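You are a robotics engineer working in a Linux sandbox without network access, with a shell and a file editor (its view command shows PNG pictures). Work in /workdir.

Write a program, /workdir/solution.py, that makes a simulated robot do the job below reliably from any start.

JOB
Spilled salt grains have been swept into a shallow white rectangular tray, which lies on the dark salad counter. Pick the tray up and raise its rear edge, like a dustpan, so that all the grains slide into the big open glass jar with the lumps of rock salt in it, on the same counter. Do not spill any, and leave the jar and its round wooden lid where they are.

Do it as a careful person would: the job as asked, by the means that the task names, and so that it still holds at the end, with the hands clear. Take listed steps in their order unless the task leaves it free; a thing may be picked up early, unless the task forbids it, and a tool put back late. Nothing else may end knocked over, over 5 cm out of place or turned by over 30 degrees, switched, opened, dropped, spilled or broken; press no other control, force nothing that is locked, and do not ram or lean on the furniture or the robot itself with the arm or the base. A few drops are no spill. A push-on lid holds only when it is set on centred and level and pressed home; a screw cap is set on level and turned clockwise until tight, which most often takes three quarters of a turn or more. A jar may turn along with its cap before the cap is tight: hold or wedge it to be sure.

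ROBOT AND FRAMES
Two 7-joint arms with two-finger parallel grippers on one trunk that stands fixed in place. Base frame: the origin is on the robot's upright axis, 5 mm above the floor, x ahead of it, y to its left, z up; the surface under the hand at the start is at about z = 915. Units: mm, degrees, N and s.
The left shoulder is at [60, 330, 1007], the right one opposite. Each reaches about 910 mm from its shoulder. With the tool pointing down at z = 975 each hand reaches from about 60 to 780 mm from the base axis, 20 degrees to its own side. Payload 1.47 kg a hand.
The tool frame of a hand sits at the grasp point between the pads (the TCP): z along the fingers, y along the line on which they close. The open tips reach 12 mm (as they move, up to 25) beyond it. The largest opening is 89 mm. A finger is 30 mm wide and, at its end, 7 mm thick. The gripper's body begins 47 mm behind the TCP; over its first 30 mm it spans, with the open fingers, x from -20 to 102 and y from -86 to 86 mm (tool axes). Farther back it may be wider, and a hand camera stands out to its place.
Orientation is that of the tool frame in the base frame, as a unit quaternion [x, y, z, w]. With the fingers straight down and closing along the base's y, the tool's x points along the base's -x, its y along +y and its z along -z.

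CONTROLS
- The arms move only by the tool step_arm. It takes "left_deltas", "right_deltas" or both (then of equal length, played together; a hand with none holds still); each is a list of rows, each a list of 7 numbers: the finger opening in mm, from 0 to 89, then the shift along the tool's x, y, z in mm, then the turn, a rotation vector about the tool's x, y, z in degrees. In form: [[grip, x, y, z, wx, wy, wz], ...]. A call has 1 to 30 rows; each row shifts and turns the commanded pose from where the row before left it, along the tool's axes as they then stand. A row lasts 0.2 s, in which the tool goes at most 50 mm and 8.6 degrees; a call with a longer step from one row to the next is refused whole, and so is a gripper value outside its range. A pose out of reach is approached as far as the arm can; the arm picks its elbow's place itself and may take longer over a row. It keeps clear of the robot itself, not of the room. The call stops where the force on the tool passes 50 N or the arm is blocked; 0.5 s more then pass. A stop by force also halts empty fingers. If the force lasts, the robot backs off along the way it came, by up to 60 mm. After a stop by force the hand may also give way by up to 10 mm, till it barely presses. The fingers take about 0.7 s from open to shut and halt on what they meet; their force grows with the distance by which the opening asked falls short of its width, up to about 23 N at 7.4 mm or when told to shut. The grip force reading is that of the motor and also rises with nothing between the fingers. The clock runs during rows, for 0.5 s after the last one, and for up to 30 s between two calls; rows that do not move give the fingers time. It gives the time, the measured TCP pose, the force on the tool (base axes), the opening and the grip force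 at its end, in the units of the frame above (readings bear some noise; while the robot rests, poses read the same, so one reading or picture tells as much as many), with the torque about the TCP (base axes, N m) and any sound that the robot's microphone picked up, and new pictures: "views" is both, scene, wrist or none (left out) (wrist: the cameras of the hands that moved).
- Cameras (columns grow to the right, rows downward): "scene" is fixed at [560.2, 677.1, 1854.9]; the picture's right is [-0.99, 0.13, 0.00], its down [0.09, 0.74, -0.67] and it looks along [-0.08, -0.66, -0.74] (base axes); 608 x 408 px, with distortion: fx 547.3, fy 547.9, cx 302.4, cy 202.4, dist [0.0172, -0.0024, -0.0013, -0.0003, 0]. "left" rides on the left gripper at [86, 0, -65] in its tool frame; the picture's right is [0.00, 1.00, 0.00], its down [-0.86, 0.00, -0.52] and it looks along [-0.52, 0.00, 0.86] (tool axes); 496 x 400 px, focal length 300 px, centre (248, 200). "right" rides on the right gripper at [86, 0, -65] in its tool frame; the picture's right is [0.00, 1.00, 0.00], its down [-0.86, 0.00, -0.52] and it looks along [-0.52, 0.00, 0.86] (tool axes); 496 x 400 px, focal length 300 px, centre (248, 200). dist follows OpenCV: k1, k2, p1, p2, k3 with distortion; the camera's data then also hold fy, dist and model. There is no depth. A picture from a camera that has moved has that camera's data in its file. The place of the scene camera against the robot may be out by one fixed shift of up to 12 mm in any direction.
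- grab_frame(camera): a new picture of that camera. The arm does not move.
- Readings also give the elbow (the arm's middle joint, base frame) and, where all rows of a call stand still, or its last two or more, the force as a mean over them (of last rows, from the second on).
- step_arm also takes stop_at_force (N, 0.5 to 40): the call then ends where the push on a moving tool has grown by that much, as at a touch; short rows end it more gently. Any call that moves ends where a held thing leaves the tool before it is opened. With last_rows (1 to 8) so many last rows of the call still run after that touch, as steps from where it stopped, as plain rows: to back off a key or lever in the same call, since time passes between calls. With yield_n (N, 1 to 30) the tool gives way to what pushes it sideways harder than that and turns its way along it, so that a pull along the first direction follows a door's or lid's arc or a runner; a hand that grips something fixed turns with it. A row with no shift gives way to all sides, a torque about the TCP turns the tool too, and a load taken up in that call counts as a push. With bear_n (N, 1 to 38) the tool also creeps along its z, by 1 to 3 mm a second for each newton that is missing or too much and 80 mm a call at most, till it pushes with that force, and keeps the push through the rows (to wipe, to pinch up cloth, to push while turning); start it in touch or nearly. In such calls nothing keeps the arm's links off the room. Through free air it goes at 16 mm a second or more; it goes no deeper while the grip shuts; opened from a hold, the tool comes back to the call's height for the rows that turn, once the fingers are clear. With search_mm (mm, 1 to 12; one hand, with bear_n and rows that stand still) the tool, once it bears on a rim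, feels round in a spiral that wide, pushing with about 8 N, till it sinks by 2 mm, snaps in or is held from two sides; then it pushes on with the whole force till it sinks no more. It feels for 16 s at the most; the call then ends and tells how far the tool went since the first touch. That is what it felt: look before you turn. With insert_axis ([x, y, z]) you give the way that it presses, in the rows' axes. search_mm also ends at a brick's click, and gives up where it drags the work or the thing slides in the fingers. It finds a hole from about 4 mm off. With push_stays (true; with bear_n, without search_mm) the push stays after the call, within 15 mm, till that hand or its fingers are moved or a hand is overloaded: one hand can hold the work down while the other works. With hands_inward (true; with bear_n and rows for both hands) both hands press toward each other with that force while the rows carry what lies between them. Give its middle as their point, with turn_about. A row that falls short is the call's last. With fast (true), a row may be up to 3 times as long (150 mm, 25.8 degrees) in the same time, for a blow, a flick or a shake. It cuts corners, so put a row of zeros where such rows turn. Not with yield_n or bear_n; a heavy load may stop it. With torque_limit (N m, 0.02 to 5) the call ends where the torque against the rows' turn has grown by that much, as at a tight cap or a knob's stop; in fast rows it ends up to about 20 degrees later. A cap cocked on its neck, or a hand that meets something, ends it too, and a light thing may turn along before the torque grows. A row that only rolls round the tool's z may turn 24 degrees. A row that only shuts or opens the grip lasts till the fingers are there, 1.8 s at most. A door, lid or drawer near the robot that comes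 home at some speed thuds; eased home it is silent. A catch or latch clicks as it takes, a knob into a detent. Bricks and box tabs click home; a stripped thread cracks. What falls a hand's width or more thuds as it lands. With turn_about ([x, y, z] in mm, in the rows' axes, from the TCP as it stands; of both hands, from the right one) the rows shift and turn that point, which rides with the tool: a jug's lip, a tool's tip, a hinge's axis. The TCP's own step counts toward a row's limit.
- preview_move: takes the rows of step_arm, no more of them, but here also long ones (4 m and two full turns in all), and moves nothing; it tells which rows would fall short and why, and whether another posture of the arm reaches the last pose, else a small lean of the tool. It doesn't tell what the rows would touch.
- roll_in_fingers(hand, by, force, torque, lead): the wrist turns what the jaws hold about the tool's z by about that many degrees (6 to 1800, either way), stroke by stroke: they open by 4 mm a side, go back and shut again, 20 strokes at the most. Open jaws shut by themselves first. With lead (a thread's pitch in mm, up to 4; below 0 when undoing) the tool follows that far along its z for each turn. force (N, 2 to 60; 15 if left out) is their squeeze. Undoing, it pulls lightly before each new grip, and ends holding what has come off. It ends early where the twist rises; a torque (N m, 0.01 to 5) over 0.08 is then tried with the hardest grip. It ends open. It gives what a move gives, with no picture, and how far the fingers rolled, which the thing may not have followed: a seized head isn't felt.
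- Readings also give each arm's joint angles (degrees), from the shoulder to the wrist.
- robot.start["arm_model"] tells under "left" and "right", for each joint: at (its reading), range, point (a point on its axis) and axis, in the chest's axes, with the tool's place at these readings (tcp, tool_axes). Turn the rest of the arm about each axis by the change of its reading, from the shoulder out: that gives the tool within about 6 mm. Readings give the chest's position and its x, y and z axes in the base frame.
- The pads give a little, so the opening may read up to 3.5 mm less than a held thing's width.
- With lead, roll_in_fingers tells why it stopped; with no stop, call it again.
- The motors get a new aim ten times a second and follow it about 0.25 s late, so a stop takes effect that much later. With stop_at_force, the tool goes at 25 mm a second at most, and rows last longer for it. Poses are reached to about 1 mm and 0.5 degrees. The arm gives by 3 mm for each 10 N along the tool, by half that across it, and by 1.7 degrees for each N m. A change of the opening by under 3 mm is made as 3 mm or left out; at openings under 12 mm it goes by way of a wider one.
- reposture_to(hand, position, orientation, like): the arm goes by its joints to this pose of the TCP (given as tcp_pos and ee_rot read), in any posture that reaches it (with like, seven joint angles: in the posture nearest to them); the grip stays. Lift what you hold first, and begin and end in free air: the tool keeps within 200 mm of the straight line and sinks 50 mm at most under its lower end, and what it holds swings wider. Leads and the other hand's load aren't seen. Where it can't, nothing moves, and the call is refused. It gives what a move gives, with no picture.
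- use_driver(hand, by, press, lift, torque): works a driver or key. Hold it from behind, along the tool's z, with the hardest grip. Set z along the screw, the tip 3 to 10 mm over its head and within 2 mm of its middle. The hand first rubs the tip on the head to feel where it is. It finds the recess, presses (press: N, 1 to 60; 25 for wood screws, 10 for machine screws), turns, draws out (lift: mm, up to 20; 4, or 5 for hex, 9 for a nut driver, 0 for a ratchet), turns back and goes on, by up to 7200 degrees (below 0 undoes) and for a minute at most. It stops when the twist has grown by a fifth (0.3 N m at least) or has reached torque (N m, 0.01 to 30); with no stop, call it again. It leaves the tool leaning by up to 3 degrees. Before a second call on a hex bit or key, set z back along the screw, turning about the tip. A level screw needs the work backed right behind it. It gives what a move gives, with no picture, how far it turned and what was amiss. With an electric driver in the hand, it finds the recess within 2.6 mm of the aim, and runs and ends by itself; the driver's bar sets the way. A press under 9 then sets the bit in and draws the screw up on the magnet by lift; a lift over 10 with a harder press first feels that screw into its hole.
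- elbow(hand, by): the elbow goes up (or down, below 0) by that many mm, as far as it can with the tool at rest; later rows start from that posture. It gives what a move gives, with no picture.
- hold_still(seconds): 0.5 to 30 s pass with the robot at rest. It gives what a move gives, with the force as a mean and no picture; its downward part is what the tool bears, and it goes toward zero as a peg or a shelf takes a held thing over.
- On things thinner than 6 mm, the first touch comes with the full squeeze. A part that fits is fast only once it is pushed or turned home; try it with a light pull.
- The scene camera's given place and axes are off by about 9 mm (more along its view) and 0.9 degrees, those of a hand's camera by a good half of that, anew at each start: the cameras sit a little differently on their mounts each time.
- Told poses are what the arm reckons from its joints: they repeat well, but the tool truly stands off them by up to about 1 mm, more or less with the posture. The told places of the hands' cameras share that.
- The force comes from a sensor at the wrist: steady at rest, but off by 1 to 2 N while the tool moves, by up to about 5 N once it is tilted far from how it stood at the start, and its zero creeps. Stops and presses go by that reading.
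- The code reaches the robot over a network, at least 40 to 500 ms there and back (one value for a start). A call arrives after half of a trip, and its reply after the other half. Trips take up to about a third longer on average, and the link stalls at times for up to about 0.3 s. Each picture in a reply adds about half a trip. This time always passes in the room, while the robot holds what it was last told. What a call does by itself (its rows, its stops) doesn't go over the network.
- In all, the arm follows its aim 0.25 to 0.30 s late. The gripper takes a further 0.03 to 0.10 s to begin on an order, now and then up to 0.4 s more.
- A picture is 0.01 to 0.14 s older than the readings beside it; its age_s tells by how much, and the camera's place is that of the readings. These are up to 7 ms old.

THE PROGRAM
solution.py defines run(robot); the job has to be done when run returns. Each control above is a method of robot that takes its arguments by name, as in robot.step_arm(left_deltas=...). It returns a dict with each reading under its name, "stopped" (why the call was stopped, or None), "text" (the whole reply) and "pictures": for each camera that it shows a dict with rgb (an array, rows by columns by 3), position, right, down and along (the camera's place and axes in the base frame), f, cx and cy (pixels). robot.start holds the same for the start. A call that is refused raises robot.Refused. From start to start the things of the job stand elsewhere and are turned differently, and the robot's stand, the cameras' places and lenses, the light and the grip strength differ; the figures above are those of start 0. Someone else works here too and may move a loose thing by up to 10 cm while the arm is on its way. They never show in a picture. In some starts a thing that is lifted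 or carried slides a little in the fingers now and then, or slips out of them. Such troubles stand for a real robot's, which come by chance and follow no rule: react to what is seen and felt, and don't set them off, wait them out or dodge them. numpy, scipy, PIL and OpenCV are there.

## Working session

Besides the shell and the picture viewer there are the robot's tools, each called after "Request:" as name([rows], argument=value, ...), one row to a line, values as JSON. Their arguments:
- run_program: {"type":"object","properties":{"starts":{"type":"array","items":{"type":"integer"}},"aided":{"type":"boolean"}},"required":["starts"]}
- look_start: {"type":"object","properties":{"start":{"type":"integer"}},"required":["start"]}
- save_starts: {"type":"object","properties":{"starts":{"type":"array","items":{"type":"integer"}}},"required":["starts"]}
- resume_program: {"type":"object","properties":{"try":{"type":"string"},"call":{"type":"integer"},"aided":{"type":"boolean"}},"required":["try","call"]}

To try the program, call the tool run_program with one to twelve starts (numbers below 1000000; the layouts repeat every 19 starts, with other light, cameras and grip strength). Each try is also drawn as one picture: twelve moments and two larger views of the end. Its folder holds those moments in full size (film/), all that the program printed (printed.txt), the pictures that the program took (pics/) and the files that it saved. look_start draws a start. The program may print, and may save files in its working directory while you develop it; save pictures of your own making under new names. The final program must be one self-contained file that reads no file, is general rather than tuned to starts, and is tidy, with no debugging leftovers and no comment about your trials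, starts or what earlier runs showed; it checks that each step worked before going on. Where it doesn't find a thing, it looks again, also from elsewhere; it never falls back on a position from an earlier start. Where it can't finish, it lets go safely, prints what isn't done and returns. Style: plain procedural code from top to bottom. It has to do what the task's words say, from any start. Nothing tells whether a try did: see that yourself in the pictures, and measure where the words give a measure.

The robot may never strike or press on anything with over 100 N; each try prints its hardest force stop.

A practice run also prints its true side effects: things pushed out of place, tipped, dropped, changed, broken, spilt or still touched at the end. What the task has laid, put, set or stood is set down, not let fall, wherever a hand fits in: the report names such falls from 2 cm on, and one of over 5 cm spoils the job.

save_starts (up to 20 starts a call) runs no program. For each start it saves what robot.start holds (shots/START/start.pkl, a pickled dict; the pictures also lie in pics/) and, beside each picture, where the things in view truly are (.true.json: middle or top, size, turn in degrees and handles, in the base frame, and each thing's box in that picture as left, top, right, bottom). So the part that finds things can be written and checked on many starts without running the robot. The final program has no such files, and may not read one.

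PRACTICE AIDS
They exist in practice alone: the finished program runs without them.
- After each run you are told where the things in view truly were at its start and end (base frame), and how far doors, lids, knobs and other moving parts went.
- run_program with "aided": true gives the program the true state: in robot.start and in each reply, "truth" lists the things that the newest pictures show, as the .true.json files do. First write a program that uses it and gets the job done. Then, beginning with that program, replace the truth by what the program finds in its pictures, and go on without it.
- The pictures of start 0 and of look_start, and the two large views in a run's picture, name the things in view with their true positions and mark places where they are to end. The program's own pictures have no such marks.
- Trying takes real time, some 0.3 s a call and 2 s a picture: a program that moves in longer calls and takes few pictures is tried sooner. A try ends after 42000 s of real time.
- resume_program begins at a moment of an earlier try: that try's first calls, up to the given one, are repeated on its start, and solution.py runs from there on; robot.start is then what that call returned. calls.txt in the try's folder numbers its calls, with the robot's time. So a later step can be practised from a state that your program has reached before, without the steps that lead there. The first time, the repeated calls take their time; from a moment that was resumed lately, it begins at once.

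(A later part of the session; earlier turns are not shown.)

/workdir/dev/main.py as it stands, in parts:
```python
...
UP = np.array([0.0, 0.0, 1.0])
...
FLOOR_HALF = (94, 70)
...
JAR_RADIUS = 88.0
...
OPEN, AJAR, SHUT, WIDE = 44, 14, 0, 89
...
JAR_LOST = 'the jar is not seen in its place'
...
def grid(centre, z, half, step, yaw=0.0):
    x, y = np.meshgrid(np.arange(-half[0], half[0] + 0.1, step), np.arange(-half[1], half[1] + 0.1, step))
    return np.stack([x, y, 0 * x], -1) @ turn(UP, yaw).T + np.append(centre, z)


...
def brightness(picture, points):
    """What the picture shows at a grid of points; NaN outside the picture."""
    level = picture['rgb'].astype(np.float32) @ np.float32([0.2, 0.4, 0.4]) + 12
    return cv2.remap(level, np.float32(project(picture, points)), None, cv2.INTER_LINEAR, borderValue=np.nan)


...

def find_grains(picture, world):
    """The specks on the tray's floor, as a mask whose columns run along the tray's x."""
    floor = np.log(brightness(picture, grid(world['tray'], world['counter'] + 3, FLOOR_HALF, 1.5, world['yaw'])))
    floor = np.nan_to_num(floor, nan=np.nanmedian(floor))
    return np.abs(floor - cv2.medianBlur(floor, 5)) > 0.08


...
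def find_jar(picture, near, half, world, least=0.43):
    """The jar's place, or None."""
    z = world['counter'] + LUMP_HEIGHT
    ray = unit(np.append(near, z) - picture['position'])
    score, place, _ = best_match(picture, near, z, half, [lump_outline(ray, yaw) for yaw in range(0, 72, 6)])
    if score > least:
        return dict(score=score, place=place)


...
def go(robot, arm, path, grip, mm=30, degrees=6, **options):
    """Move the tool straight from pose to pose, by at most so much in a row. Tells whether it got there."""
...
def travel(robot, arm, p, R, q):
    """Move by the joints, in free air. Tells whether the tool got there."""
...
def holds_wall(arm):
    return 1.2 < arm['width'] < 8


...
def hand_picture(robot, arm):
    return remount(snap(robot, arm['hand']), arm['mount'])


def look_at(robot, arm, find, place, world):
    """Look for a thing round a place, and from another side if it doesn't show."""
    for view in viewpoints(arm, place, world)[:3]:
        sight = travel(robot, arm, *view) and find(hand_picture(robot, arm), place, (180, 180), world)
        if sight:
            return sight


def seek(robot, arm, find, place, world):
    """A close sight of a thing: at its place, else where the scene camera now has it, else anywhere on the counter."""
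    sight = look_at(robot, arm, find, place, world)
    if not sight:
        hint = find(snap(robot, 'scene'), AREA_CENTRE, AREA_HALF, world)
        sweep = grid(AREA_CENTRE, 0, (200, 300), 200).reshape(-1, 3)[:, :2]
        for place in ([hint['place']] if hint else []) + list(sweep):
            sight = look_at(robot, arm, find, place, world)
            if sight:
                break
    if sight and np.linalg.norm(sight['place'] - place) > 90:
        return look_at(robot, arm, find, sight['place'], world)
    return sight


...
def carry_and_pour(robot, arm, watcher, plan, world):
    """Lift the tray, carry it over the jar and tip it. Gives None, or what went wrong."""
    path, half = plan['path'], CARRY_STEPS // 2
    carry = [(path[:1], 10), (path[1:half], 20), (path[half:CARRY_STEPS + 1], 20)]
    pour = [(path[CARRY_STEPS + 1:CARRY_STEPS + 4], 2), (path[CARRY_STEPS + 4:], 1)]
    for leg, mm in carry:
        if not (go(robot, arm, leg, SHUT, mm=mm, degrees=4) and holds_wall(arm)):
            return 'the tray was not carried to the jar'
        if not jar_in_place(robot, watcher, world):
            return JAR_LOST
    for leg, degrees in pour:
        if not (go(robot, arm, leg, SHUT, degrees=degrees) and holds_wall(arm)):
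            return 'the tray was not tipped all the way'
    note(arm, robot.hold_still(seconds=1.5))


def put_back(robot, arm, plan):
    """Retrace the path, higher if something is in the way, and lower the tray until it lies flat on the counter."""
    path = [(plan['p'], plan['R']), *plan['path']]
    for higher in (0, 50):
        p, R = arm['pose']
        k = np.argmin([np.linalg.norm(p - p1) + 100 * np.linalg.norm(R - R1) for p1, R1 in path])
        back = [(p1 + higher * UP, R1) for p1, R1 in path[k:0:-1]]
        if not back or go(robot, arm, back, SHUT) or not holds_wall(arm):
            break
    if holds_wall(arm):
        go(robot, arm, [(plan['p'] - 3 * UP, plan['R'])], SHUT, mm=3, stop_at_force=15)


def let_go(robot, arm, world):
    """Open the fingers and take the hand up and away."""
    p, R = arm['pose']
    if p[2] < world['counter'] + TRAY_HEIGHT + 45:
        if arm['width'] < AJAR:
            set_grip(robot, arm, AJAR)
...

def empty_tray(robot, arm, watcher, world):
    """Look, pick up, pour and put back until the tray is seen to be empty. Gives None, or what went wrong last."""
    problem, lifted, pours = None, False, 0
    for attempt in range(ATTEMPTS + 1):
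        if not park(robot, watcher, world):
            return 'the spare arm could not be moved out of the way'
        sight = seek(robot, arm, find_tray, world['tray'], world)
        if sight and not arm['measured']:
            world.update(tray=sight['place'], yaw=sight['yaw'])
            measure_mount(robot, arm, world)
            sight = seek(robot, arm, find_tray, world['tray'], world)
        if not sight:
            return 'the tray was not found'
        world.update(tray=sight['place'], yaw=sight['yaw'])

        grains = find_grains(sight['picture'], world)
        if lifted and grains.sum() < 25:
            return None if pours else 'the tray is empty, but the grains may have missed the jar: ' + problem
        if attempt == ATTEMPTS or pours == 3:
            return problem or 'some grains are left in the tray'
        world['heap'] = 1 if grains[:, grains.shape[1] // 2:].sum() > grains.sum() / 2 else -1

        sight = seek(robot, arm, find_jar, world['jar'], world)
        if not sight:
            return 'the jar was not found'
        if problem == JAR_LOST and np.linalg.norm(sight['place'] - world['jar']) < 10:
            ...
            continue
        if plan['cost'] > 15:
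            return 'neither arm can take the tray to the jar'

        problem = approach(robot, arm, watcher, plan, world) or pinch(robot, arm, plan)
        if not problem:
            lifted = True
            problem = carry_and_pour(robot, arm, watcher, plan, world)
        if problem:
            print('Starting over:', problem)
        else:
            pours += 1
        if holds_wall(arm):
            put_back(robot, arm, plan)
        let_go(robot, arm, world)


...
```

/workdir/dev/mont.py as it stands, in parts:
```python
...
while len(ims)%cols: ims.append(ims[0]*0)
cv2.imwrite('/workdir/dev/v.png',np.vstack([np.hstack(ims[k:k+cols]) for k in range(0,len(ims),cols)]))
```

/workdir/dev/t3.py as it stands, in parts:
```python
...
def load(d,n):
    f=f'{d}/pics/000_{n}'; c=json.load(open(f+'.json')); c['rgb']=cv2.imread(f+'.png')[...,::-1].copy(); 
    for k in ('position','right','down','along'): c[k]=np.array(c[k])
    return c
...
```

Request:
run_program(starts=[114,115,116,117,118,119,120,121,122,123])

```text
start 114: the program ran to its end; ended at 133 s after 57 calls; force stops 0; side effects: none; picture: runs/014_start114/film.png
truly, at the start (base frame, mm): shallow salad tray middle [765.0, 84.0, 929.0], turned -127.0 degrees; big salt jar middle [428.0, 94.0, 1002.0], turned 174.0 degrees; rock salt lump middle [375.0, 100.0, 948.0], turned 174.0 degrees; rock salt lump middle [418.0, 146.0, 948.0], turned 14.0 degrees; rock salt lump middle [406.0, 46.0, 948.0], turned -136.0 degrees; rock salt lump middle [428.0, 95.0, 948.0], turned 64.0 degrees
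truly, at the end (base frame, mm): shallow salad tray middle [765.0, 74.0, 929.0], turned -128.0 degrees; big salt jar middle [428.0, 94.0, 1002.0], turned 174.0 degrees; rock salt lump middle [474.0, 120.0, 948.0], turned -36.0 degrees; rock salt lump middle [467.0, 59.0, 948.0], turned -86.0 degrees; rock salt lump middle [428.0, 95.0, 948.0], turned 64.0 degrees; rock salt lump middle [418.0, 146.0, 948.0], turned 14.0 degrees; rock salt lump middle [406.0, 46.0, 948.0], turned -136.0 degrees; rock salt lump middle [375.0, 100.0, 948.0], turned 174.0 degrees
The grains are in the jar, and the empty tray lies on the counter.

start 115: the program ran to its end; ended at 118 s after 57 calls; force stops 0; side effects: none; picture: runs/014_start115/film.png
truly, at the start (base frame, mm): shallow salad tray middle [874.0, -22.0, 937.0], turned 98.0 degrees; big salt jar middle [431.0, 111.0, 1010.0], turned 156.0 degrees; rock salt lump middle [382.0, 132.0, 956.0], turned 156.0 degrees; rock salt lump middle [395.0, 71.0, 956.0], turned -154.0 degrees; rock salt lump middle [437.0, 162.0, 956.0], turned -4.0 degrees; rock salt lump middle [431.0, 111.0, 956.0], turned 46.0 degrees; rock salt lump middle [457.0, 65.0, 956.0], turned -104.0 degrees; rock salt lump middle [482.0, 121.0, 956.0], turned -54.0 degrees
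truly, at the end (base frame, mm): shallow salad tray middle [875.0, -20.0, 937.0], turned 98.0 degrees; big salt jar middle [431.0, 111.0, 1010.0], turned 156.0 degrees; rock salt lump middle [457.0, 65.0, 956.0], turned -104.0 degrees; rock salt lump middle [482.0, 121.0, 956.0], turned -54.0 degrees
The grains are in the jar, and the empty tray lies on the counter.

start 116: the program ran to its end; ended at 113 s after 57 calls; force stops 0; side effects: none; picture: runs/014_start116/film.png
truly, at the start (base frame, mm): shallow salad tray middle [777.0, 149.0, 932.0], turned -56.0 degrees; big salt jar middle [393.0, -132.0, 1006.0], turned 41.0 degrees; rock salt lump middle [340.0, -136.0, 951.0], turned 141.0 degrees; rock salt lump middle [380.0, -183.0, 951.0], turned -169.0 degrees; rock salt lump middle [372.0, -83.0, 951.0], turned 91.0 degrees; rock salt lump middle [393.0, -133.0, 951.0], turned -69.0 degrees; rock salt lump middle [437.0, -159.0, 951.0], turned -119.0 degrees; rock salt lump middle [433.0, -97.0, 951.0], turned 41.0 degrees
truly, at the end (base frame, mm): shallow salad tray middle [775.0, 150.0, 932.0], turned -56.0 degrees; big salt jar middle [393.0, -132.0, 1006.0], turned 41.0 degrees; wooden jar lid middle [446.0, -399.0, 939.0], turned 86.0 degrees
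The grains are in the jar, and the empty tray lies on the counter.

start 117: the program ran to its end; ended at 123 s after 57 calls; force stops 0; side effects: none; picture: runs/014_start117/film.png
truly, at the start (base frame, mm): shallow salad tray middle [781.0, 37.0, 933.0], turned -172.0 degrees; big salt jar middle [524.0, 82.0, 1006.0], turned 101.0 degrees
truly, at the end (base frame, mm): shallow salad tray middle [777.0, 38.0, 933.0], turned -172.0 degrees; big salt jar middle [524.0, 82.0, 1006.0], turned 101.0 degrees; rock salt lump middle [562.0, 46.0, 952.0], turned -109.0 degrees; rock salt lump middle [570.0, 106.0, 952.0], turned -59.0 degrees; rock salt lump middle [525.0, 82.0, 952.0], turned -9.0 degrees; rock salt lump middle [501.0, 35.0, 952.0], turned -159.0 degrees; rock salt lump middle [515.0, 134.0, 952.0], turned 101.0 degrees; rock salt lump middle [472.0, 89.0, 952.0], turned 151.0 degrees; wooden jar lid middle [509.0, -248.0, 940.0], turned 86.0 degrees
The grains are in the jar, and the empty tray lies on the counter.

start 118: the program ran to its end; ended at 156 s after 80 calls; force stops 0; side effects: none; picture: runs/014_start118/film.png
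truly, at the start (base frame, mm): shallow salad tray middle [694.0, 247.0, 936.0], turned 137.0 degrees; big salt jar middle [540.0, -8.0, 1009.0], turned 6.0 degrees; wooden jar lid middle [359.0, -432.0, 943.0], turned 92.0 degrees; rock salt lump middle [501.0, -42.0, 955.0], turned 156.0 degrees
truly, at the end (base frame, mm): shallow salad tray middle [697.0, 246.0, 936.0], turned 139.0 degrees; big salt jar middle [540.0, -8.0, 1009.0], turned 6.0 degrees; rock salt lump middle [551.0, 44.0, 955.0], turned 56.0 degrees; rock salt lump middle [593.0, -2.0, 955.0], turned 6.0 degrees; rock salt lump middle [494.0, 19.0, 955.0], turned 106.0 degrees; rock salt lump middle [540.0, -9.0, 955.0], turned -104.0 degrees; rock salt lump middle [560.0, -55.0, 955.0], turned -154.0 degrees; wooden jar lid middle [359.0, -432.0, 943.0], turned 92.0 degrees; rock salt lump middle [501.0, -42.0, 955.0], turned 156.0 degrees
Starting over: the tray was not carried to the jar
The grains are in the jar, and the empty tray lies on the counter.

start 119: the program ran to its end; ended at 137 s after 57 calls; force stops 0; side effects: none; picture: runs/014_start119/film.png
truly, at the start (base frame, mm): shallow salad tray middle [761.0, 356.0, 934.0], turned 174.0 degrees; big salt jar middle [413.0, 114.0, 1008.0], turned -18.0 degrees; wooden jar lid middle [546.0, -333.0, 941.0], turned 96.0 degrees; rock salt lump middle [383.0, 157.0, 953.0], turned 82.0 degrees; rock salt lump middle [363.0, 98.0, 953.0], turned 132.0 degrees; rock salt lump middle [413.0, 113.0, 953.0], turned -128.0 degrees
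truly, at the end (base frame, mm): shallow salad tray middle [762.0, 356.0, 934.0], turned 174.0 degrees; big salt jar middle [413.0, 114.0, 1008.0], turned -18.0 degrees; rock salt lump middle [445.0, 156.0, 953.0], turned 32.0 degrees; rock salt lump middle [464.0, 97.0, 953.0], turned -18.0 degrees
The grains are in the jar, and the empty tray lies on the counter.

start 120: the program ran to its end; ended at 132 s after 57 calls; force stops 0; side effects: none; picture: runs/014_start120/film.png
truly, at the start (base frame, mm): shallow salad tray middle [670.0, 228.0, 927.0], turned 46.0 degrees; big salt jar middle [390.0, 162.0, 1001.0], turned 0.0 degrees; wooden jar lid middle [330.0, -426.0, 934.0], turned 91.0 degrees; rock salt lump middle [346.0, 190.0, 946.0], turned 99.0 degrees; rock salt lump middle [350.0, 127.0, 946.0], turned 150.0 degrees; rock salt lump middle [389.0, 163.0, 946.0], turned -111.0 degrees; rock salt lump middle [405.0, 214.0, 946.0], turned 50.0 degrees; rock salt lump middle [403.0, 114.0, 946.0], turned -160.0 degrees; rock salt lump middle [442.0, 163.0, 946.0], turned 0.0 degrees
truly, at the end (base frame, mm): shallow salad tray middle [666.0, 221.0, 927.0], turned 46.0 degrees; big salt jar middle [390.0, 162.0, 1001.0], turned 0.0 degrees; rock salt lump middle [442.0, 163.0, 946.0], turned 0.0 degrees; rock salt lump middle [405.0, 214.0, 946.0], turned 50.0 degrees; rock salt lump middle [389.0, 163.0, 946.0], turned -111.0 degrees; rock salt lump middle [404.0, 114.0, 946.0], turned -160.0 degrees; rock salt lump middle [346.0, 190.0, 946.0], turned 99.0 degrees; rock salt lump middle [350.0, 127.0, 946.0], turned 150.0 degrees; wooden jar lid middle [330.0, -426.0, 934.0], turned 91.0 degrees
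The grains are in the jar, and the empty tray lies on the counter.

start 121: the program ran to its end; ended at 112 s after 57 calls; force stops 0; side effects: none; picture: runs/014_start121/film.png
truly, at the start (base frame, mm): shallow salad tray middle [736.0, 161.0, 925.0], turned 43.0 degrees; big salt jar middle [439.0, -124.0, 999.0], turned -63.0 degrees; rock salt lump middle [393.0, -100.0, 944.0], turned 87.0 degrees; rock salt lump middle [402.0, -161.0, 944.0], turned 137.0 degrees; rock salt lump middle [438.0, -125.0, 944.0], turned -173.0 degrees; rock salt lump middle [448.0, -72.0, 944.0], turned 37.0 degrees; rock salt lump middle [463.0, -172.0, 944.0], turned -63.0 degrees; rock salt lump middle [492.0, -116.0, 944.0], turned -13.0 degrees
truly, at the end (base frame, mm): shallow salad tray middle [736.0, 162.0, 925.0], turned 44.0 degrees; big salt jar middle [439.0, -124.0, 999.0], turned -63.0 degrees; wooden jar lid middle [364.0, -422.0, 932.0], turned 87.0 degrees; rock salt lump middle [448.0, -72.0, 944.0], turned 37.0 degrees; rock salt lump middle [492.0, -116.0, 944.0], turned -13.0 degrees
The grains are in the jar, and the empty tray lies on the counter.

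start 122: the program ran to its end; ended at 125 s after 57 calls; force stops 0; side effects: none; picture: runs/014_start122/film.png
truly, at the start (base frame, mm): shallow salad tray middle [433.0, -122.0, 925.0], turned 11.0 degrees; big salt jar middle [820.0, 99.0, 999.0], turned -129.0 degrees
truly, at the end (base frame, mm): shallow salad tray middle [430.0, -118.0, 925.0], turned 11.0 degrees; big salt jar middle [820.0, 99.0, 999.0], turned -129.0 degrees
The grains are in the jar, and the empty tray lies on the counter.

start 123: the program ran to its end; ended at 124 s after 57 calls; force stops 0; side effects: none; picture: runs/014_start123/film.png
truly, at the start (base frame, mm): shallow salad tray middle [508.0, -219.0, 940.0], turned 103.0 degrees; big salt jar middle [876.0, -233.0, 1013.0], turned 59.0 degrees
truly, at the end (base frame, mm): shallow salad tray middle [509.0, -220.0, 940.0], turned 102.0 degrees; big salt jar middle [876.0, -233.0, 1013.0], turned 59.0 degrees; rock salt lump middle [827.0, -253.0, 959.0], turned 159.0 degrees; rock salt lump middle [842.0, -193.0, 959.0], turned 109.0 degrees
The grains are in the jar, and the empty tray lies on the counter.
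```

```bash
cd /workdir && ls runs/014_start118 runs/014_start118/pics runs/014_start118/film | tr '\n' ' '; cat runs/014_start118/calls.txt | tr '\n' ';'
```

```text
runs/014_start118: calls.txt film film.png pics printed.txt solution.py  runs/014_start118/film: 00_0s.png 01_14s.png 02_36s.png 03_42s.png 04_53s.png 05_72s.png 06_78s.png 07_94s.png 08_102s.png 09_120s.png 10_142s.png 11_156s.png  runs/014_start118/pics: 000_left.json 000_left.png 000_right.json 000_right.png 000_scene.json 000_scene.png 004_left.json 004_left.png 007_left.json 007_left.png 009_left.json 009_left.png 012_left.json 012_left.png 015_left.json 015_left.png 018_left.json 018_left.png 020_left.json 020_left.png 023_left.json 023_left.png 024_scene.json 024_scene.png 025_right.json 025_right.png 029_scene.json 029_scene.png 030_right.json 030_right.png 031_left.json 031_left.png 033_left.json 033_left.png 047_left.json 047_left.png 050_left.json 050_left.png 051_scene.json 051_scene.png 052_right.json 052_right.png 056_scene.json 056_scene.png 057_right.json 057_right.png 058_left.json 058_left.png 060_left.json 060_left.png 069_scene.json 069_scene.png 070_right.json 070_right.png 072_scene.json 072_scene.png 073_right.json 073_right.png 075_scene.json 075_scene.png 076_right.json 076_right.png 098_left.json 098_left.png 1 7.8 s reposture_to;2 11.4 s reposture_to;3 11.7 s grab_frame;4 14.5 s reposture_to;5 14.8 s grab_frame;6 18.2 s reposture_to;7 18.5 s grab_frame;8 24.3 s reposture_to;9 24.6 s grab_frame;10 30.6 s reposture_to;11 30.8 s grab_frame;12 35.7 s reposture_to;13 36.0 s grab_frame;14 38.1 s reposture_to;15 38.4 s grab_frame;16 41.0 s reposture_to;17 41.3 s grab_frame;18 41.8 s grab_frame;19 42.2 s grab_frame;20 44.6 s reposture_to;21 46.2 s step_arm;22 46.5 s preview_move;23 46.8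 s grab_frame;24 47.2 s grab_frame;25 47.6 s grab_frame;26 49.9 s step_arm;27 50.2 s grab_frame;28 53.1 s step_arm;29 54.8 s step_arm;30 57.1 s step_arm;31 58.1 s step_arm;32 59.5 s step_arm;33 61.4 s step_arm;34 63.7 s step_arm;35 65.3 s step_arm;36 66.5 s reposture_to;37 69.2 s reposture_to;38 69.5 s grab_frame;39 72.2 s reposture_to;40 72.5 s grab_frame;41 72.9 s grab_frame;42 73.3 s grab_frame;43 75.8 s reposture_to;44 77.5 s step_arm;45 77.8 s preview_move;46 78.1 s grab_frame;47 78.6 s grab_frame;48 79.0 s grab_frame;49 81.3 s step_arm;50 81.6 s grab_frame;51 84.6 s step_arm;52 86.2 s step_arm;53 88.9 s step_arm;54 90.0 s step_arm;55 91.4 s step_arm;56 93.5 s step_arm;57 93.8 s grab_frame;58 94.2 s grab_frame;59 98.3 s step_arm;60 98.6 s grab_frame;61 99.0 s grab_frame;62 101.5 s step_arm;63 101.8 s grab_frame;64 102.2 s grab_frame;65 106.8 s step_arm;66 113.6 s step_arm;67 120.5 s step_arm;68 124.7 s step_arm;69 127.0 s hold_still;70 133.8 s step_arm;71 136.6 s step_arm;72 141.7 s step_arm;73 144.0 s step_arm;74 145.2 s step_arm;75 146.6 s step_arm;76 149.6 s step_arm;77 151.2 s step_arm;78 152.4 s reposture_to;79 155.1 s reposture_to;80 155.4 s grab_frame;
```

View /workdir/runs/014_start118/film.png

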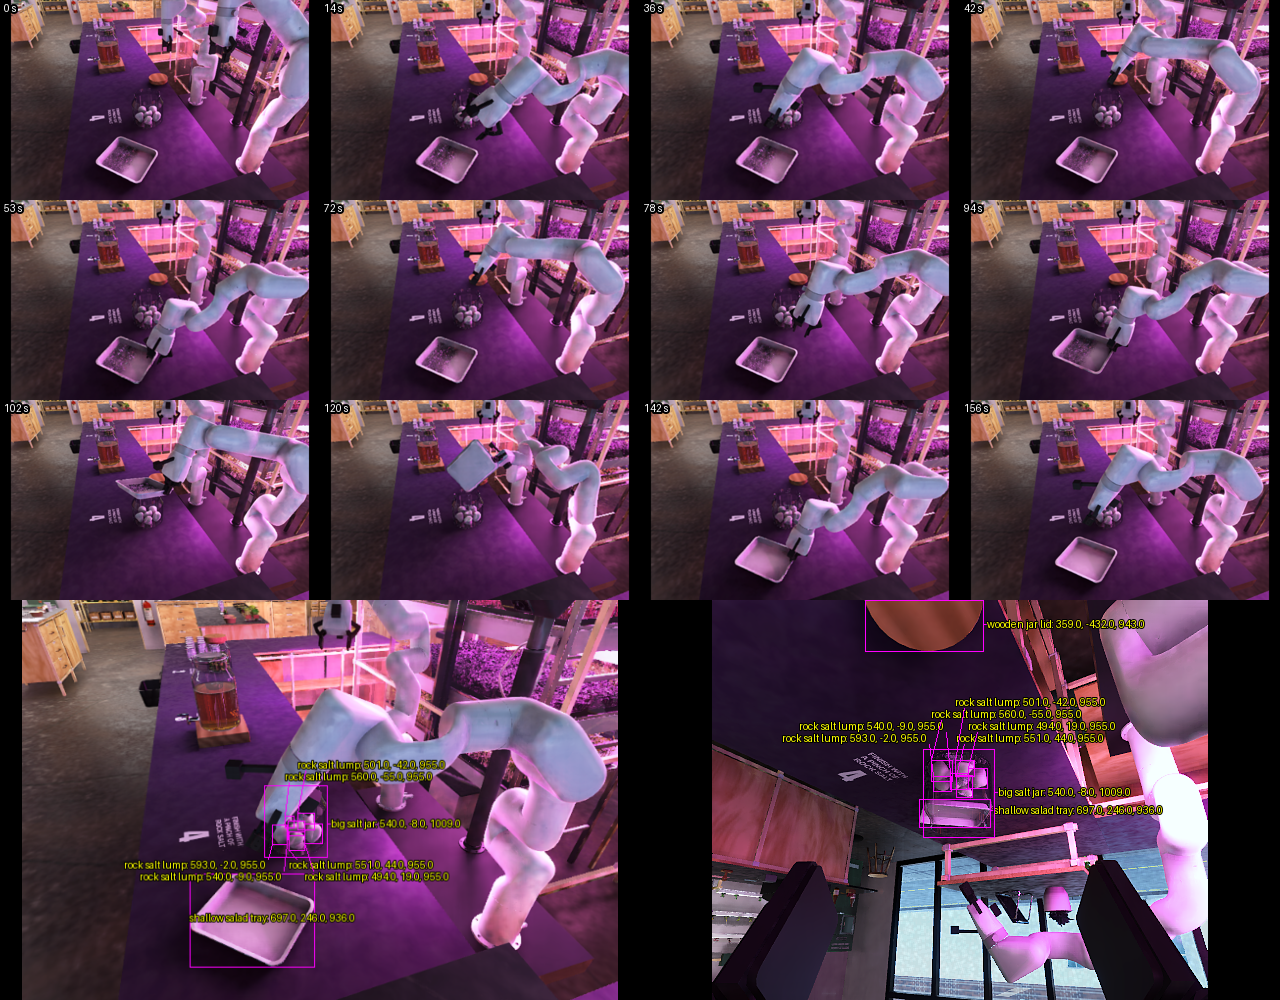

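```bash
cd /workdir && cat > dev/lastpics.py <<'EOF'
import sys, glob, cv2, numpy as np
cols, scale, back = int(sys.argv[1]), float(sys.argv[2]), [int(k) for k in sys.argv[3].split(',')]
ims = []
for d in sys.argv[4:]:
    fs = sorted(glob.glob(d + '/pics/*.png'))
    for b in back:
        im = cv2.resize(cv2.imread(fs[-b]), None, fx=scale, fy=scale, interpolation=cv2.INTER_AREA)
        cv2.putText(im, d.split('start')[-1], (4, 16), 0, 0.55, (0, 255, 255), 1)
        ims.append(im)
h, w = max(i.shape[0] for i in ims), max(i.shape[1] for i in ims)
out = np.zeros((h * -(-len(ims) // cols), w * cols, 3), np.uint8)
for k, im in enumerate(ims):
    out[k // cols * h:k // cols * h + im.shape[0], k % cols * w:k % cols * w + im.shape[1]] = im
cv2.imwrite('dev/v.png', out)
EOF
python3 dev/lastpics.py 4 0.9 1 runs/014_*
```

```text
(no output)
```

View /workdir/dev/v.png

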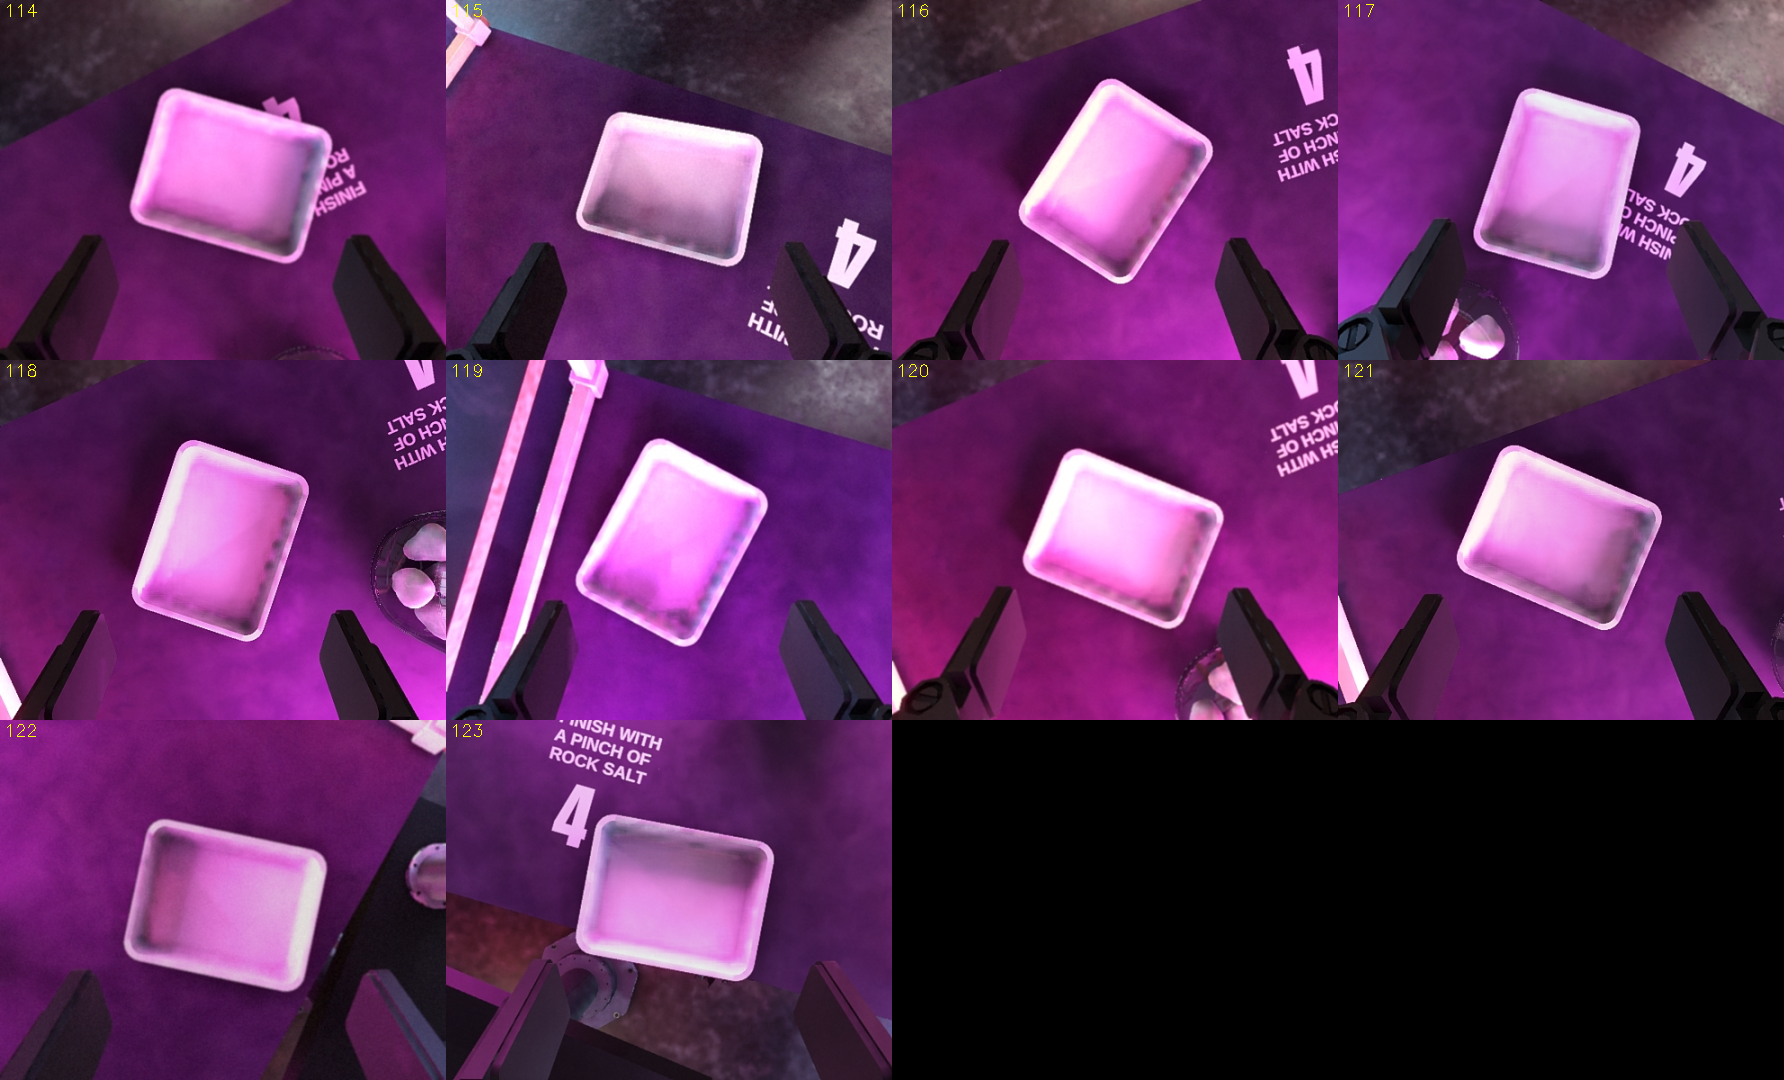

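```bash
cd /workdir && cat > dev/t_spill.py <<'EOF'
import pickle
exec(open('dev/main.py').read())
P = pickle.load(open('runs/010_start51/pics.pkl', 'rb'))
idx = [k for k, p in enumerate(P) if p[0] == 'seek']
print(idx)
ims = []
for k in (idx[1], idx[3], idx[-1]):
    pic = P[k][2]
    pts = grid(np.array([760, 0.]), 929, (270, 270), 1.5)
    L = np.log(brightness(pic, pts)); L = np.nan_to_num(L, nan=np.nanmedian(L))
    d = L - cv2.medianBlur(L, 5)
    g = np.clip((L - 3.3) * 110, 0, 255).astype(np.uint8)
    v = cv2.cvtColor(g, cv2.COLOR_GRAY2BGR); v2 = v.copy()
    v2[d > 0.08] = (0, 255, 0); v2[d > 0.15] = (0, 0, 255)
    ims.append(np.vstack([v, v2]))
cv2.imwrite('dev/v.png', cv2.resize(np.hstack(ims), None, fx=1.4, fy=1.4, interpolation=cv2.INTER_NEAREST))
EOF
python3 dev/t_spill.py
```

```text
[0, 6, 7, 17, 18, 19, 37]
```

View /workdir/dev/v.png

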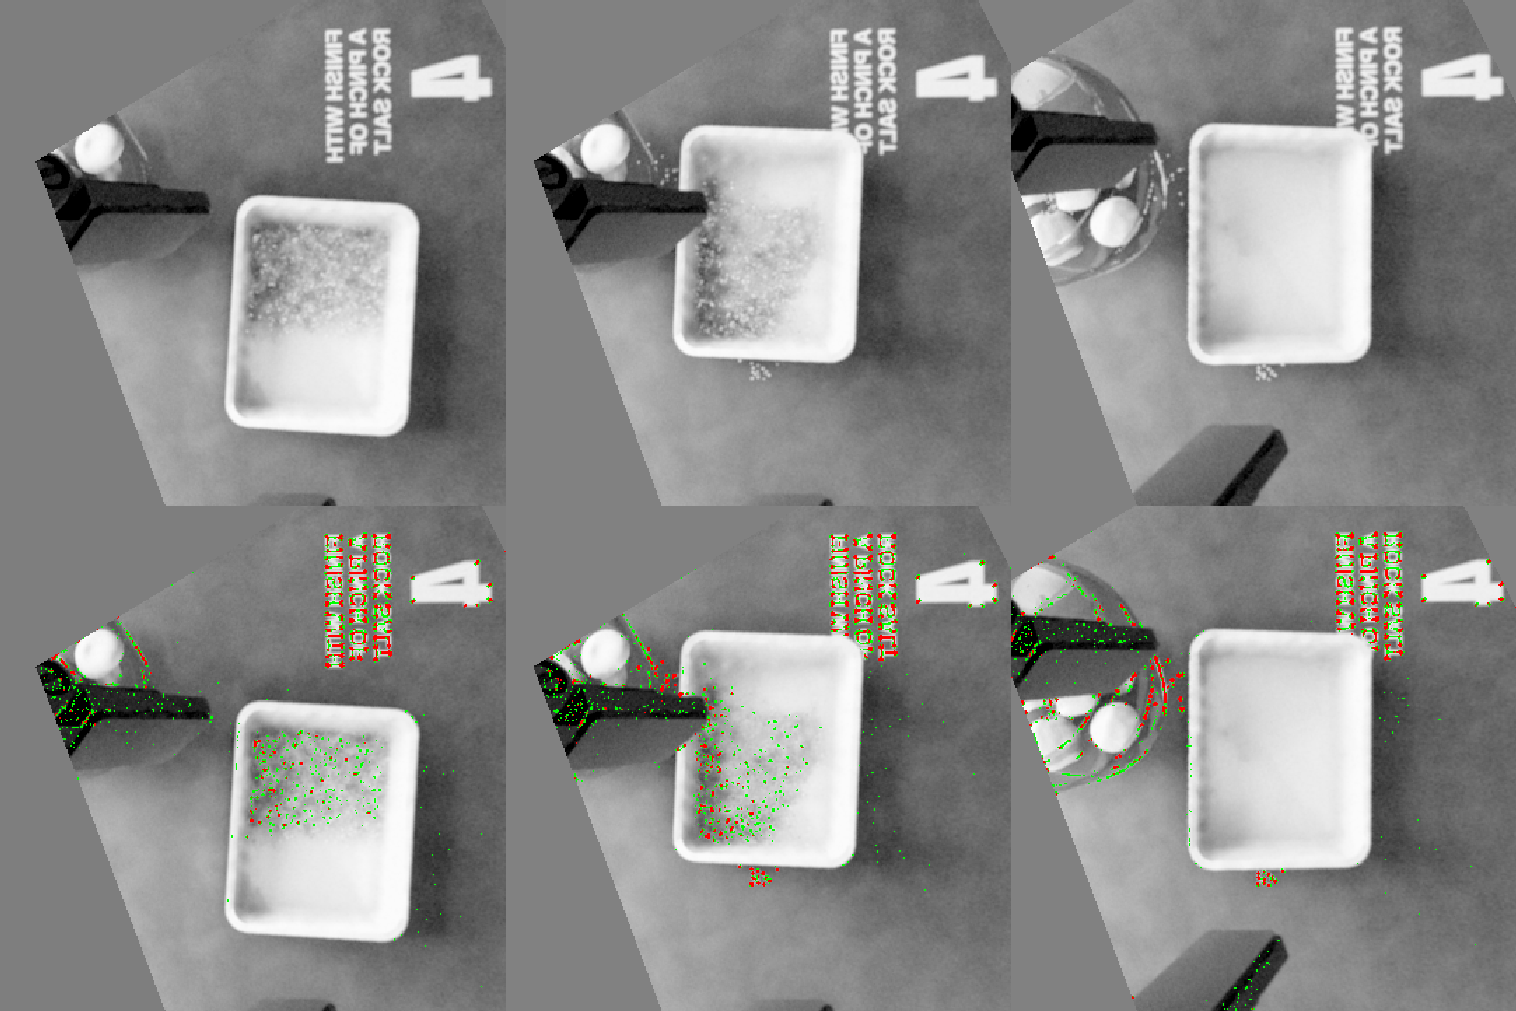

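```bash
cd /workdir && cp dev/main.py dev/main_v2.py && python3 - <<'EOF'
s = open('dev/main.py').read()
def rep(a, b):
    global s
    assert s.count(a) == 1, (s.count(a), a)
    s = s.replace(a, b)

rep('''def find_grains(picture, world):
    """The specks on the tray's floor, as a mask whose columns run along the tray's x."""
    floor = np.log(brightness(picture, grid(world['tray'], world['counter'] + 3, FLOOR_HALF, 1.5, world['yaw'])))
    floor = np.nan_to_num(floor, nan=np.nanmedian(floor))
    return np.abs(floor - cv2.medianBlur(floor, 5)) > 0.08
''', '''def speckle(picture, points):
    """How much brighter than its close neighbours each point of a grid shows."""
    level = np.log(brightness(picture, points))
    level = np.nan_to_num(level, nan=np.nanmedian(level))
    return level - cv2.medianBlur(level, 5)


def find_grains(picture, world):
    """The specks on the tray's floor, as a mask whose columns run along the tray's x."""
    return np.abs(speckle(picture, grid(world['tray'], world['counter'] + 3, FLOOR_HALF, 1.5, world['yaw']))) > 0.08


def find_spill(before, after, world):
    """The specks that have come onto the counter round the jar between two pictures from the same place."""
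    points = grid(world['jar'], world['counter'], (220, 220), 1.5)
    from_jar, from_tray = (np.linalg.norm(points[..., :2] - world[thing], axis=-1) for thing in ('jar', 'tray'))
    bare = cv2.dilate(speckle(before, points), np.ones((5, 5))) < 0.1
    return bare & (from_jar > JAR_RADIUS + 15) & (from_tray > 170) & (speckle(after, points) > 0.2)
''')
rep("""        return dict(score=score, place=place)
""", """        return dict(score=score, place=place, picture=picture)
""")
rep("""        if sight:
            return sight


def seek""", """        if sight:
            return dict(sight, view=view)


def seek""")
rep("np.linalg.norm(sight['place'] - place) > 90:", "np.linalg.norm(sight['place'] - place) > 60:")
rep('''def empty_tray(robot''', '''def inspect_jar(robot, arm, before, world):
    """Look at the jar again as before the pour. Gives None, or what is amiss."""
    now = travel(robot, arm, *before['view']) and find_jar(hand_picture(robot, arm), world['jar'], (180, 180), world)
    if not now or np.linalg.norm(now['place'] - world['jar']) > 20:
        return JAR_LOST
    if find_spill(before['picture'], now['picture'], world).sum() > 60:
        return 'some grains lie on the counter beside the jar'


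def empty_tray(robot''')
rep("""    problem, lifted, pours = None, False, 0
""", """    problem, flaw, lifted, pours = None, None, False, 0
""")
rep("return None if pours else", "return flaw if pours else")
rep("""        if problem:
            print('Starting over:', problem)
        else:
            pours += 1
        if holds_wall(arm):
            put_back(robot, arm, plan)
        let_go(robot, arm, world)
""", """        if holds_wall(arm):
            put_back(robot, arm, plan)
        let_go(robot, arm, world)
        if problem:
            print('Starting over:', problem)
        else:
            pours += 1
            flaw = flaw or inspect_jar(robot, arm, sight, world)
""")
rep("""    for leg, mm in carry:
        if not (go(robot, arm, leg, SHUT, mm=mm, degrees=4) and holds_wall(arm)):
            return 'the tray was not carried to the jar'
""", """    for leg, mm in carry:
        if not (go(robot, arm, leg, SHUT, mm=mm, degrees=4) and holds_wall(arm)):
            return 'the tray was not carried to the jar'
""")
rep("""    if holds_wall(arm):
        go(robot, arm, [(plan['p'] - 3 * UP, plan['R'])], SHUT, mm=3, stop_at_force=15)
""", """    if holds_wall(arm):
        go(robot, arm, [(plan['p'] - 3 * UP, plan['R'])], SHUT, mm=3, stop_at_force=15)
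    if not holds_wall(arm):
        print('The tray slipped out of the fingers on the way back.')
""")
open('dev/main.py', 'w').write(s)
EOF
awk 'length > 120' dev/main.py; cp dev/main.py solution.py; python3 -m pyflakes solution.py 2>&1 | head; python3 -c "import solution"
```

```text
python3.13: No module named pyflakes
```

Request:
run_program(starts=[124,125,126,127,128,129,130,131,132])

```text
start 124: the program ran to its end; ended at 135 s after 59 calls; force stops 0; side effects: none; picture: runs/015_start124/film.png
truly, at the start (base frame, mm): shallow salad tray middle [549.0, -32.0, 939.0], turned 122.0 degrees; big salt jar middle [869.0, -26.0, 1013.0], turned -14.0 degrees
truly, at the end (base frame, mm): shallow salad tray middle [550.0, -32.0, 939.0], turned 122.0 degrees; big salt jar middle [869.0, -26.0, 1013.0], turned -14.0 degrees; rock salt lump middle [820.0, -45.0, 958.0], turned 136.0 degrees; rock salt lump middle [835.0, 15.0, 958.0], turned 86.0 degrees; rock salt lump middle [868.0, -27.0, 958.0], turned -124.0 degrees; rock salt lump middle [871.0, -78.0, 958.0], turned -174.0 degrees
The grains are in the jar, and the empty tray lies on the counter.

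start 125: the program ran to its end; ended at 130 s after 59 calls; force stops 0; side effects: none; picture: runs/015_start125/film.png
truly, at the start (base frame, mm): shallow salad tray middle [781.0, 185.0, 938.0], turned 7.0 degrees; big salt jar middle [601.0, -69.0, 1012.0], turned -143.0 degrees
truly, at the end (base frame, mm): shallow salad tray middle [784.0, 180.0, 938.0], turned 7.0 degrees; big salt jar middle [601.0, -69.0, 1012.0], turned -143.0 degrees; rock salt lump middle [617.0, -20.0, 957.0], turned 7.0 degrees; rock salt lump middle [653.0, -69.0, 957.0], turned -43.0 degrees; rock salt lump middle [559.0, -38.0, 957.0], turned 57.0 degrees; rock salt lump middle [600.0, -68.0, 957.0], turned 107.0 degrees; rock salt lump middle [617.0, -120.0, 957.0], turned -93.0 degrees; rock salt lump middle [558.0, -101.0, 957.0], turned -143.0 degrees
The grains are in the jar, and the empty tray lies on the counter.

start 126: the program ran to its end; ended at 144 s after 59 calls; force stops 0; side effects: none; picture: runs/015_start126/film.png
truly, at the start (base frame, mm): shallow salad tray middle [706.0, -34.0, 937.0], turned -101.0 degrees; big salt jar middle [443.0, 164.0, 1010.0], turned 176.0 degrees; rock salt lump middle [390.0, 168.0, 956.0], turned 176.0 degrees; rock salt lump middle [423.0, 115.0, 956.0], turned -134.0 degrees; rock salt lump middle [444.0, 165.0, 956.0], turned 66.0 degrees; rock salt lump middle [432.0, 215.0, 956.0], turned 16.0 degrees; rock salt lump middle [483.0, 129.0, 956.0], turned -84.0 degrees; rock salt lump middle [488.0, 191.0, 956.0], turned -34.0 degrees
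truly, at the end (base frame, mm): shallow salad tray middle [707.0, -34.0, 937.0], turned -101.0 degrees; big salt jar middle [443.0, 164.0, 1010.0], turned 176.0 degrees; rock salt lump middle [483.0, 129.0, 956.0], turned -84.0 degrees; rock salt lump middle [488.0, 191.0, 956.0], turned -34.0 degrees; rock salt lump middle [423.0, 115.0, 956.0], turned -134.0 degrees; rock salt lump middle [444.0, 165.0, 956.0], turned 66.0 degrees; rock salt lump middle [432.0, 215.0, 956.0], turned 16.0 degrees; rock salt lump middle [390.0, 168.0, 956.0], turned 176.0 degrees
The grains are in the jar, and the empty tray lies on the counter.

start 127: the program ran to its end; ended at 119 s after 59 calls; force stops 0; side effects: none; picture: runs/015_start127/film.png
truly, at the start (base frame, mm): shallow salad tray middle [822.0, 63.0, 943.0], turned 94.0 degrees; big salt jar middle [562.0, -67.0, 1016.0], turned -105.0 degrees; rock salt lump middle [510.0, -68.0, 962.0], turned 95.0 degrees
truly, at the end (base frame, mm): shallow salad tray middle [822.0, 60.0, 943.0], turned 94.0 degrees; big salt jar middle [562.0, -67.0, 1016.0], turned -105.0 degrees; rock salt lump middle [603.0, -35.0, 962.0], turned -5.0 degrees; rock salt lump middle [544.0, -18.0, 962.0], turned 45.0 degrees; rock salt lump middle [606.0, -96.0, 962.0], turned -55.0 degrees; rock salt lump middle [561.0, -66.0, 962.0], turned 145.0 degrees; rock salt lump middle [510.0, -68.0, 962.0], turned 95.0 degrees; rock salt lump middle [548.0, -118.0, 962.0], turned -105.0 degrees
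The grains are in the jar, and the empty tray lies on the counter.

start 128: the program ran to its end; ended at 119 s after 59 calls; force stops 0; side effects: none; picture: runs/015_start128/film.png
truly, at the start (base frame, mm): shallow salad tray middle [770.0, -209.0, 930.0], turned -89.0 degrees; big salt jar middle [550.0, 122.0, 1004.0], turned -109.0 degrees; rock salt lump middle [498.0, 124.0, 949.0], turned 91.0 degrees
truly, at the end (base frame, mm): shallow salad tray middle [770.0, -209.0, 930.0], turned -88.0 degrees; big salt jar middle [550.0, 122.0, 1004.0], turned -109.0 degrees; potted succulent middle [545.0, 796.0, 1194.0], turned 85.0 degrees; rock salt lump middle [592.0, 90.0, 949.0], turned -59.0 degrees; rock salt lump middle [533.0, 72.0, 949.0], turned -109.0 degrees
The grains are in the jar, and the empty tray lies on the counter.

start 129: the program ran to its end; ended at 123 s after 59 calls; force stops 0; side effects: none; picture: runs/015_start129/film.png
truly, at the start (base frame, mm): shallow salad tray middle [562.0, 12.0, 939.0], turned 3.0 degrees; big salt jar middle [877.0, -41.0, 1012.0], turned 115.0 degrees
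truly, at the end (base frame, mm): shallow salad tray middle [564.0, 11.0, 939.0], turned 3.0 degrees; big salt jar middle [877.0, -41.0, 1012.0], turned 115.0 degrees; rock salt lump middle [824.0, -47.0, 958.0], turned 165.0 degrees; rock salt lump middle [854.0, 7.0, 958.0], turned 115.0 degrees; rock salt lump middle [866.0, -93.0, 958.0], turned -145.0 degrees; rock salt lump middle [878.0, -41.0, 958.0], turned 5.0 degrees
Not done: some grains lie on the counter beside the jar

start 130: the program ran to its end; ended at 118 s after 55 calls; force stops 0; side effects: none; picture: runs/015_start130/film.png
truly, at the start (base frame, mm): shallow salad tray middle [472.0, 198.0, 931.0], turned -92.0 degrees; big salt jar middle [897.0, -146.0, 1005.0], turned -133.0 degrees
truly, at the end (base frame, mm): shallow salad tray middle [451.0, 213.0, 931.0], turned -91.0 degrees; big salt jar middle [897.0, -146.0, 1005.0], turned -133.0 degrees
The tray slipped out of the fingers on the way back.
The grains are in the jar, and the empty tray lies on the counter.

start 131: the program ran to its end; ended at 192 s after 104 calls; force stops 0; side effects: none; picture: runs/015_start131/film.png
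truly, at the start (base frame, mm): shallow salad tray middle [486.0, -300.0, 941.0], turned 16.0 degrees; big salt jar middle [907.0, -196.0, 1015.0], turned -80.0 degrees
truly, at the end (base frame, mm): shallow salad tray middle [483.0, -289.0, 941.0], turned 18.0 degrees; big salt jar middle [907.0, -196.0, 1015.0], turned -80.0 degrees
Starting over: the tray was not carried to the jar
The grains are in the jar, and the empty tray lies on the counter.

start 132: the program ran to its end; ended at 124 s after 59 calls; force stops 0; side effects: none; picture: runs/015_start132/film.png
truly, at the start (base frame, mm): shallow salad tray middle [475.0, 21.0, 941.0], turned -30.0 degrees; big salt jar middle [774.0, 60.0, 1015.0], turned 17.0 degrees
truly, at the end (base frame, mm): shallow salad tray middle [477.0, 19.0, 941.0], turned -29.0 degrees; big salt jar middle [774.0, 60.0, 1015.0], turned 17.0 degrees; rock salt lump middle [724.0, 78.0, 960.0], turned 117.0 degrees; rock salt lump middle [742.0, 19.0, 960.0], turned 167.0 degrees; rock salt lump middle [774.0, 59.0, 960.0], turned -93.0 degrees; rock salt lump middle [775.0, 113.0, 960.0], turned 67.0 degrees; rock salt lump middle [803.0, 17.0, 960.0], turned -143.0 degrees
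The grains are in the jar, and the empty tray lies on the counter.
```

```bash
cd /workdir && cat > dev/t_spill2.py <<'EOF'
import sys, glob, json, re
exec(open('dev/main.py').read())
def load(f):
    d = json.load(open(f[:-3] + 'json'))
    d = {k: (np.array(v, float) if isinstance(v, list) else v) for k, v in d.items()}
    d['rgb'] = cv2.imread(f)[..., ::-1].copy(); d['file'] = f
    return d
def pair(d):
    P = [load(f) for f in sorted(glob.glob(d + '/pics/*.png')) if 'scene' not in f]
    after = P[-2]
    before = min(P[:-2][::-1], key=lambda p: round(np.linalg.norm(p['position'] - after['position']) / 3))
    return before, after, P[-1]
if __name__ == '__main__':
    b, a, t = pair(sys.argv[1])
    print(b['file'], a['file'], b['position'], a['position'], b['along'], a['along'])
    cv2.imwrite('dev/v.png', cv2.resize(np.hstack([b['rgb'], a['rgb']])[..., ::-1], None, fx=1.8, fy=1.8, interpolation=cv2.INTER_CUBIC))
EOF
cat $(ls runs/015_start129/pics/*.json | tail -1); python3 dev/t_spill2.py runs/015_start129
```

```text
{"position": [563.9, 12.5, 1304.7], "right": [0.3797, -0.9251, -0.0003], "down": [-0.9251, -0.3797, -0.0057], "along": [0.0052, 0.0024, -1.0], "f": 300.2, "cx": 248.0, "cy": 200.0, "age_s": 0.027}runs/015_start129/pics/022_right.png runs/015_start129/pics/071_right.png [ 824.5 -120.2 1304.2] [ 823.  -120.  1305.2] [ 0.1985  0.2045 -0.9586] [ 0.2064  0.206  -0.9565]
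```

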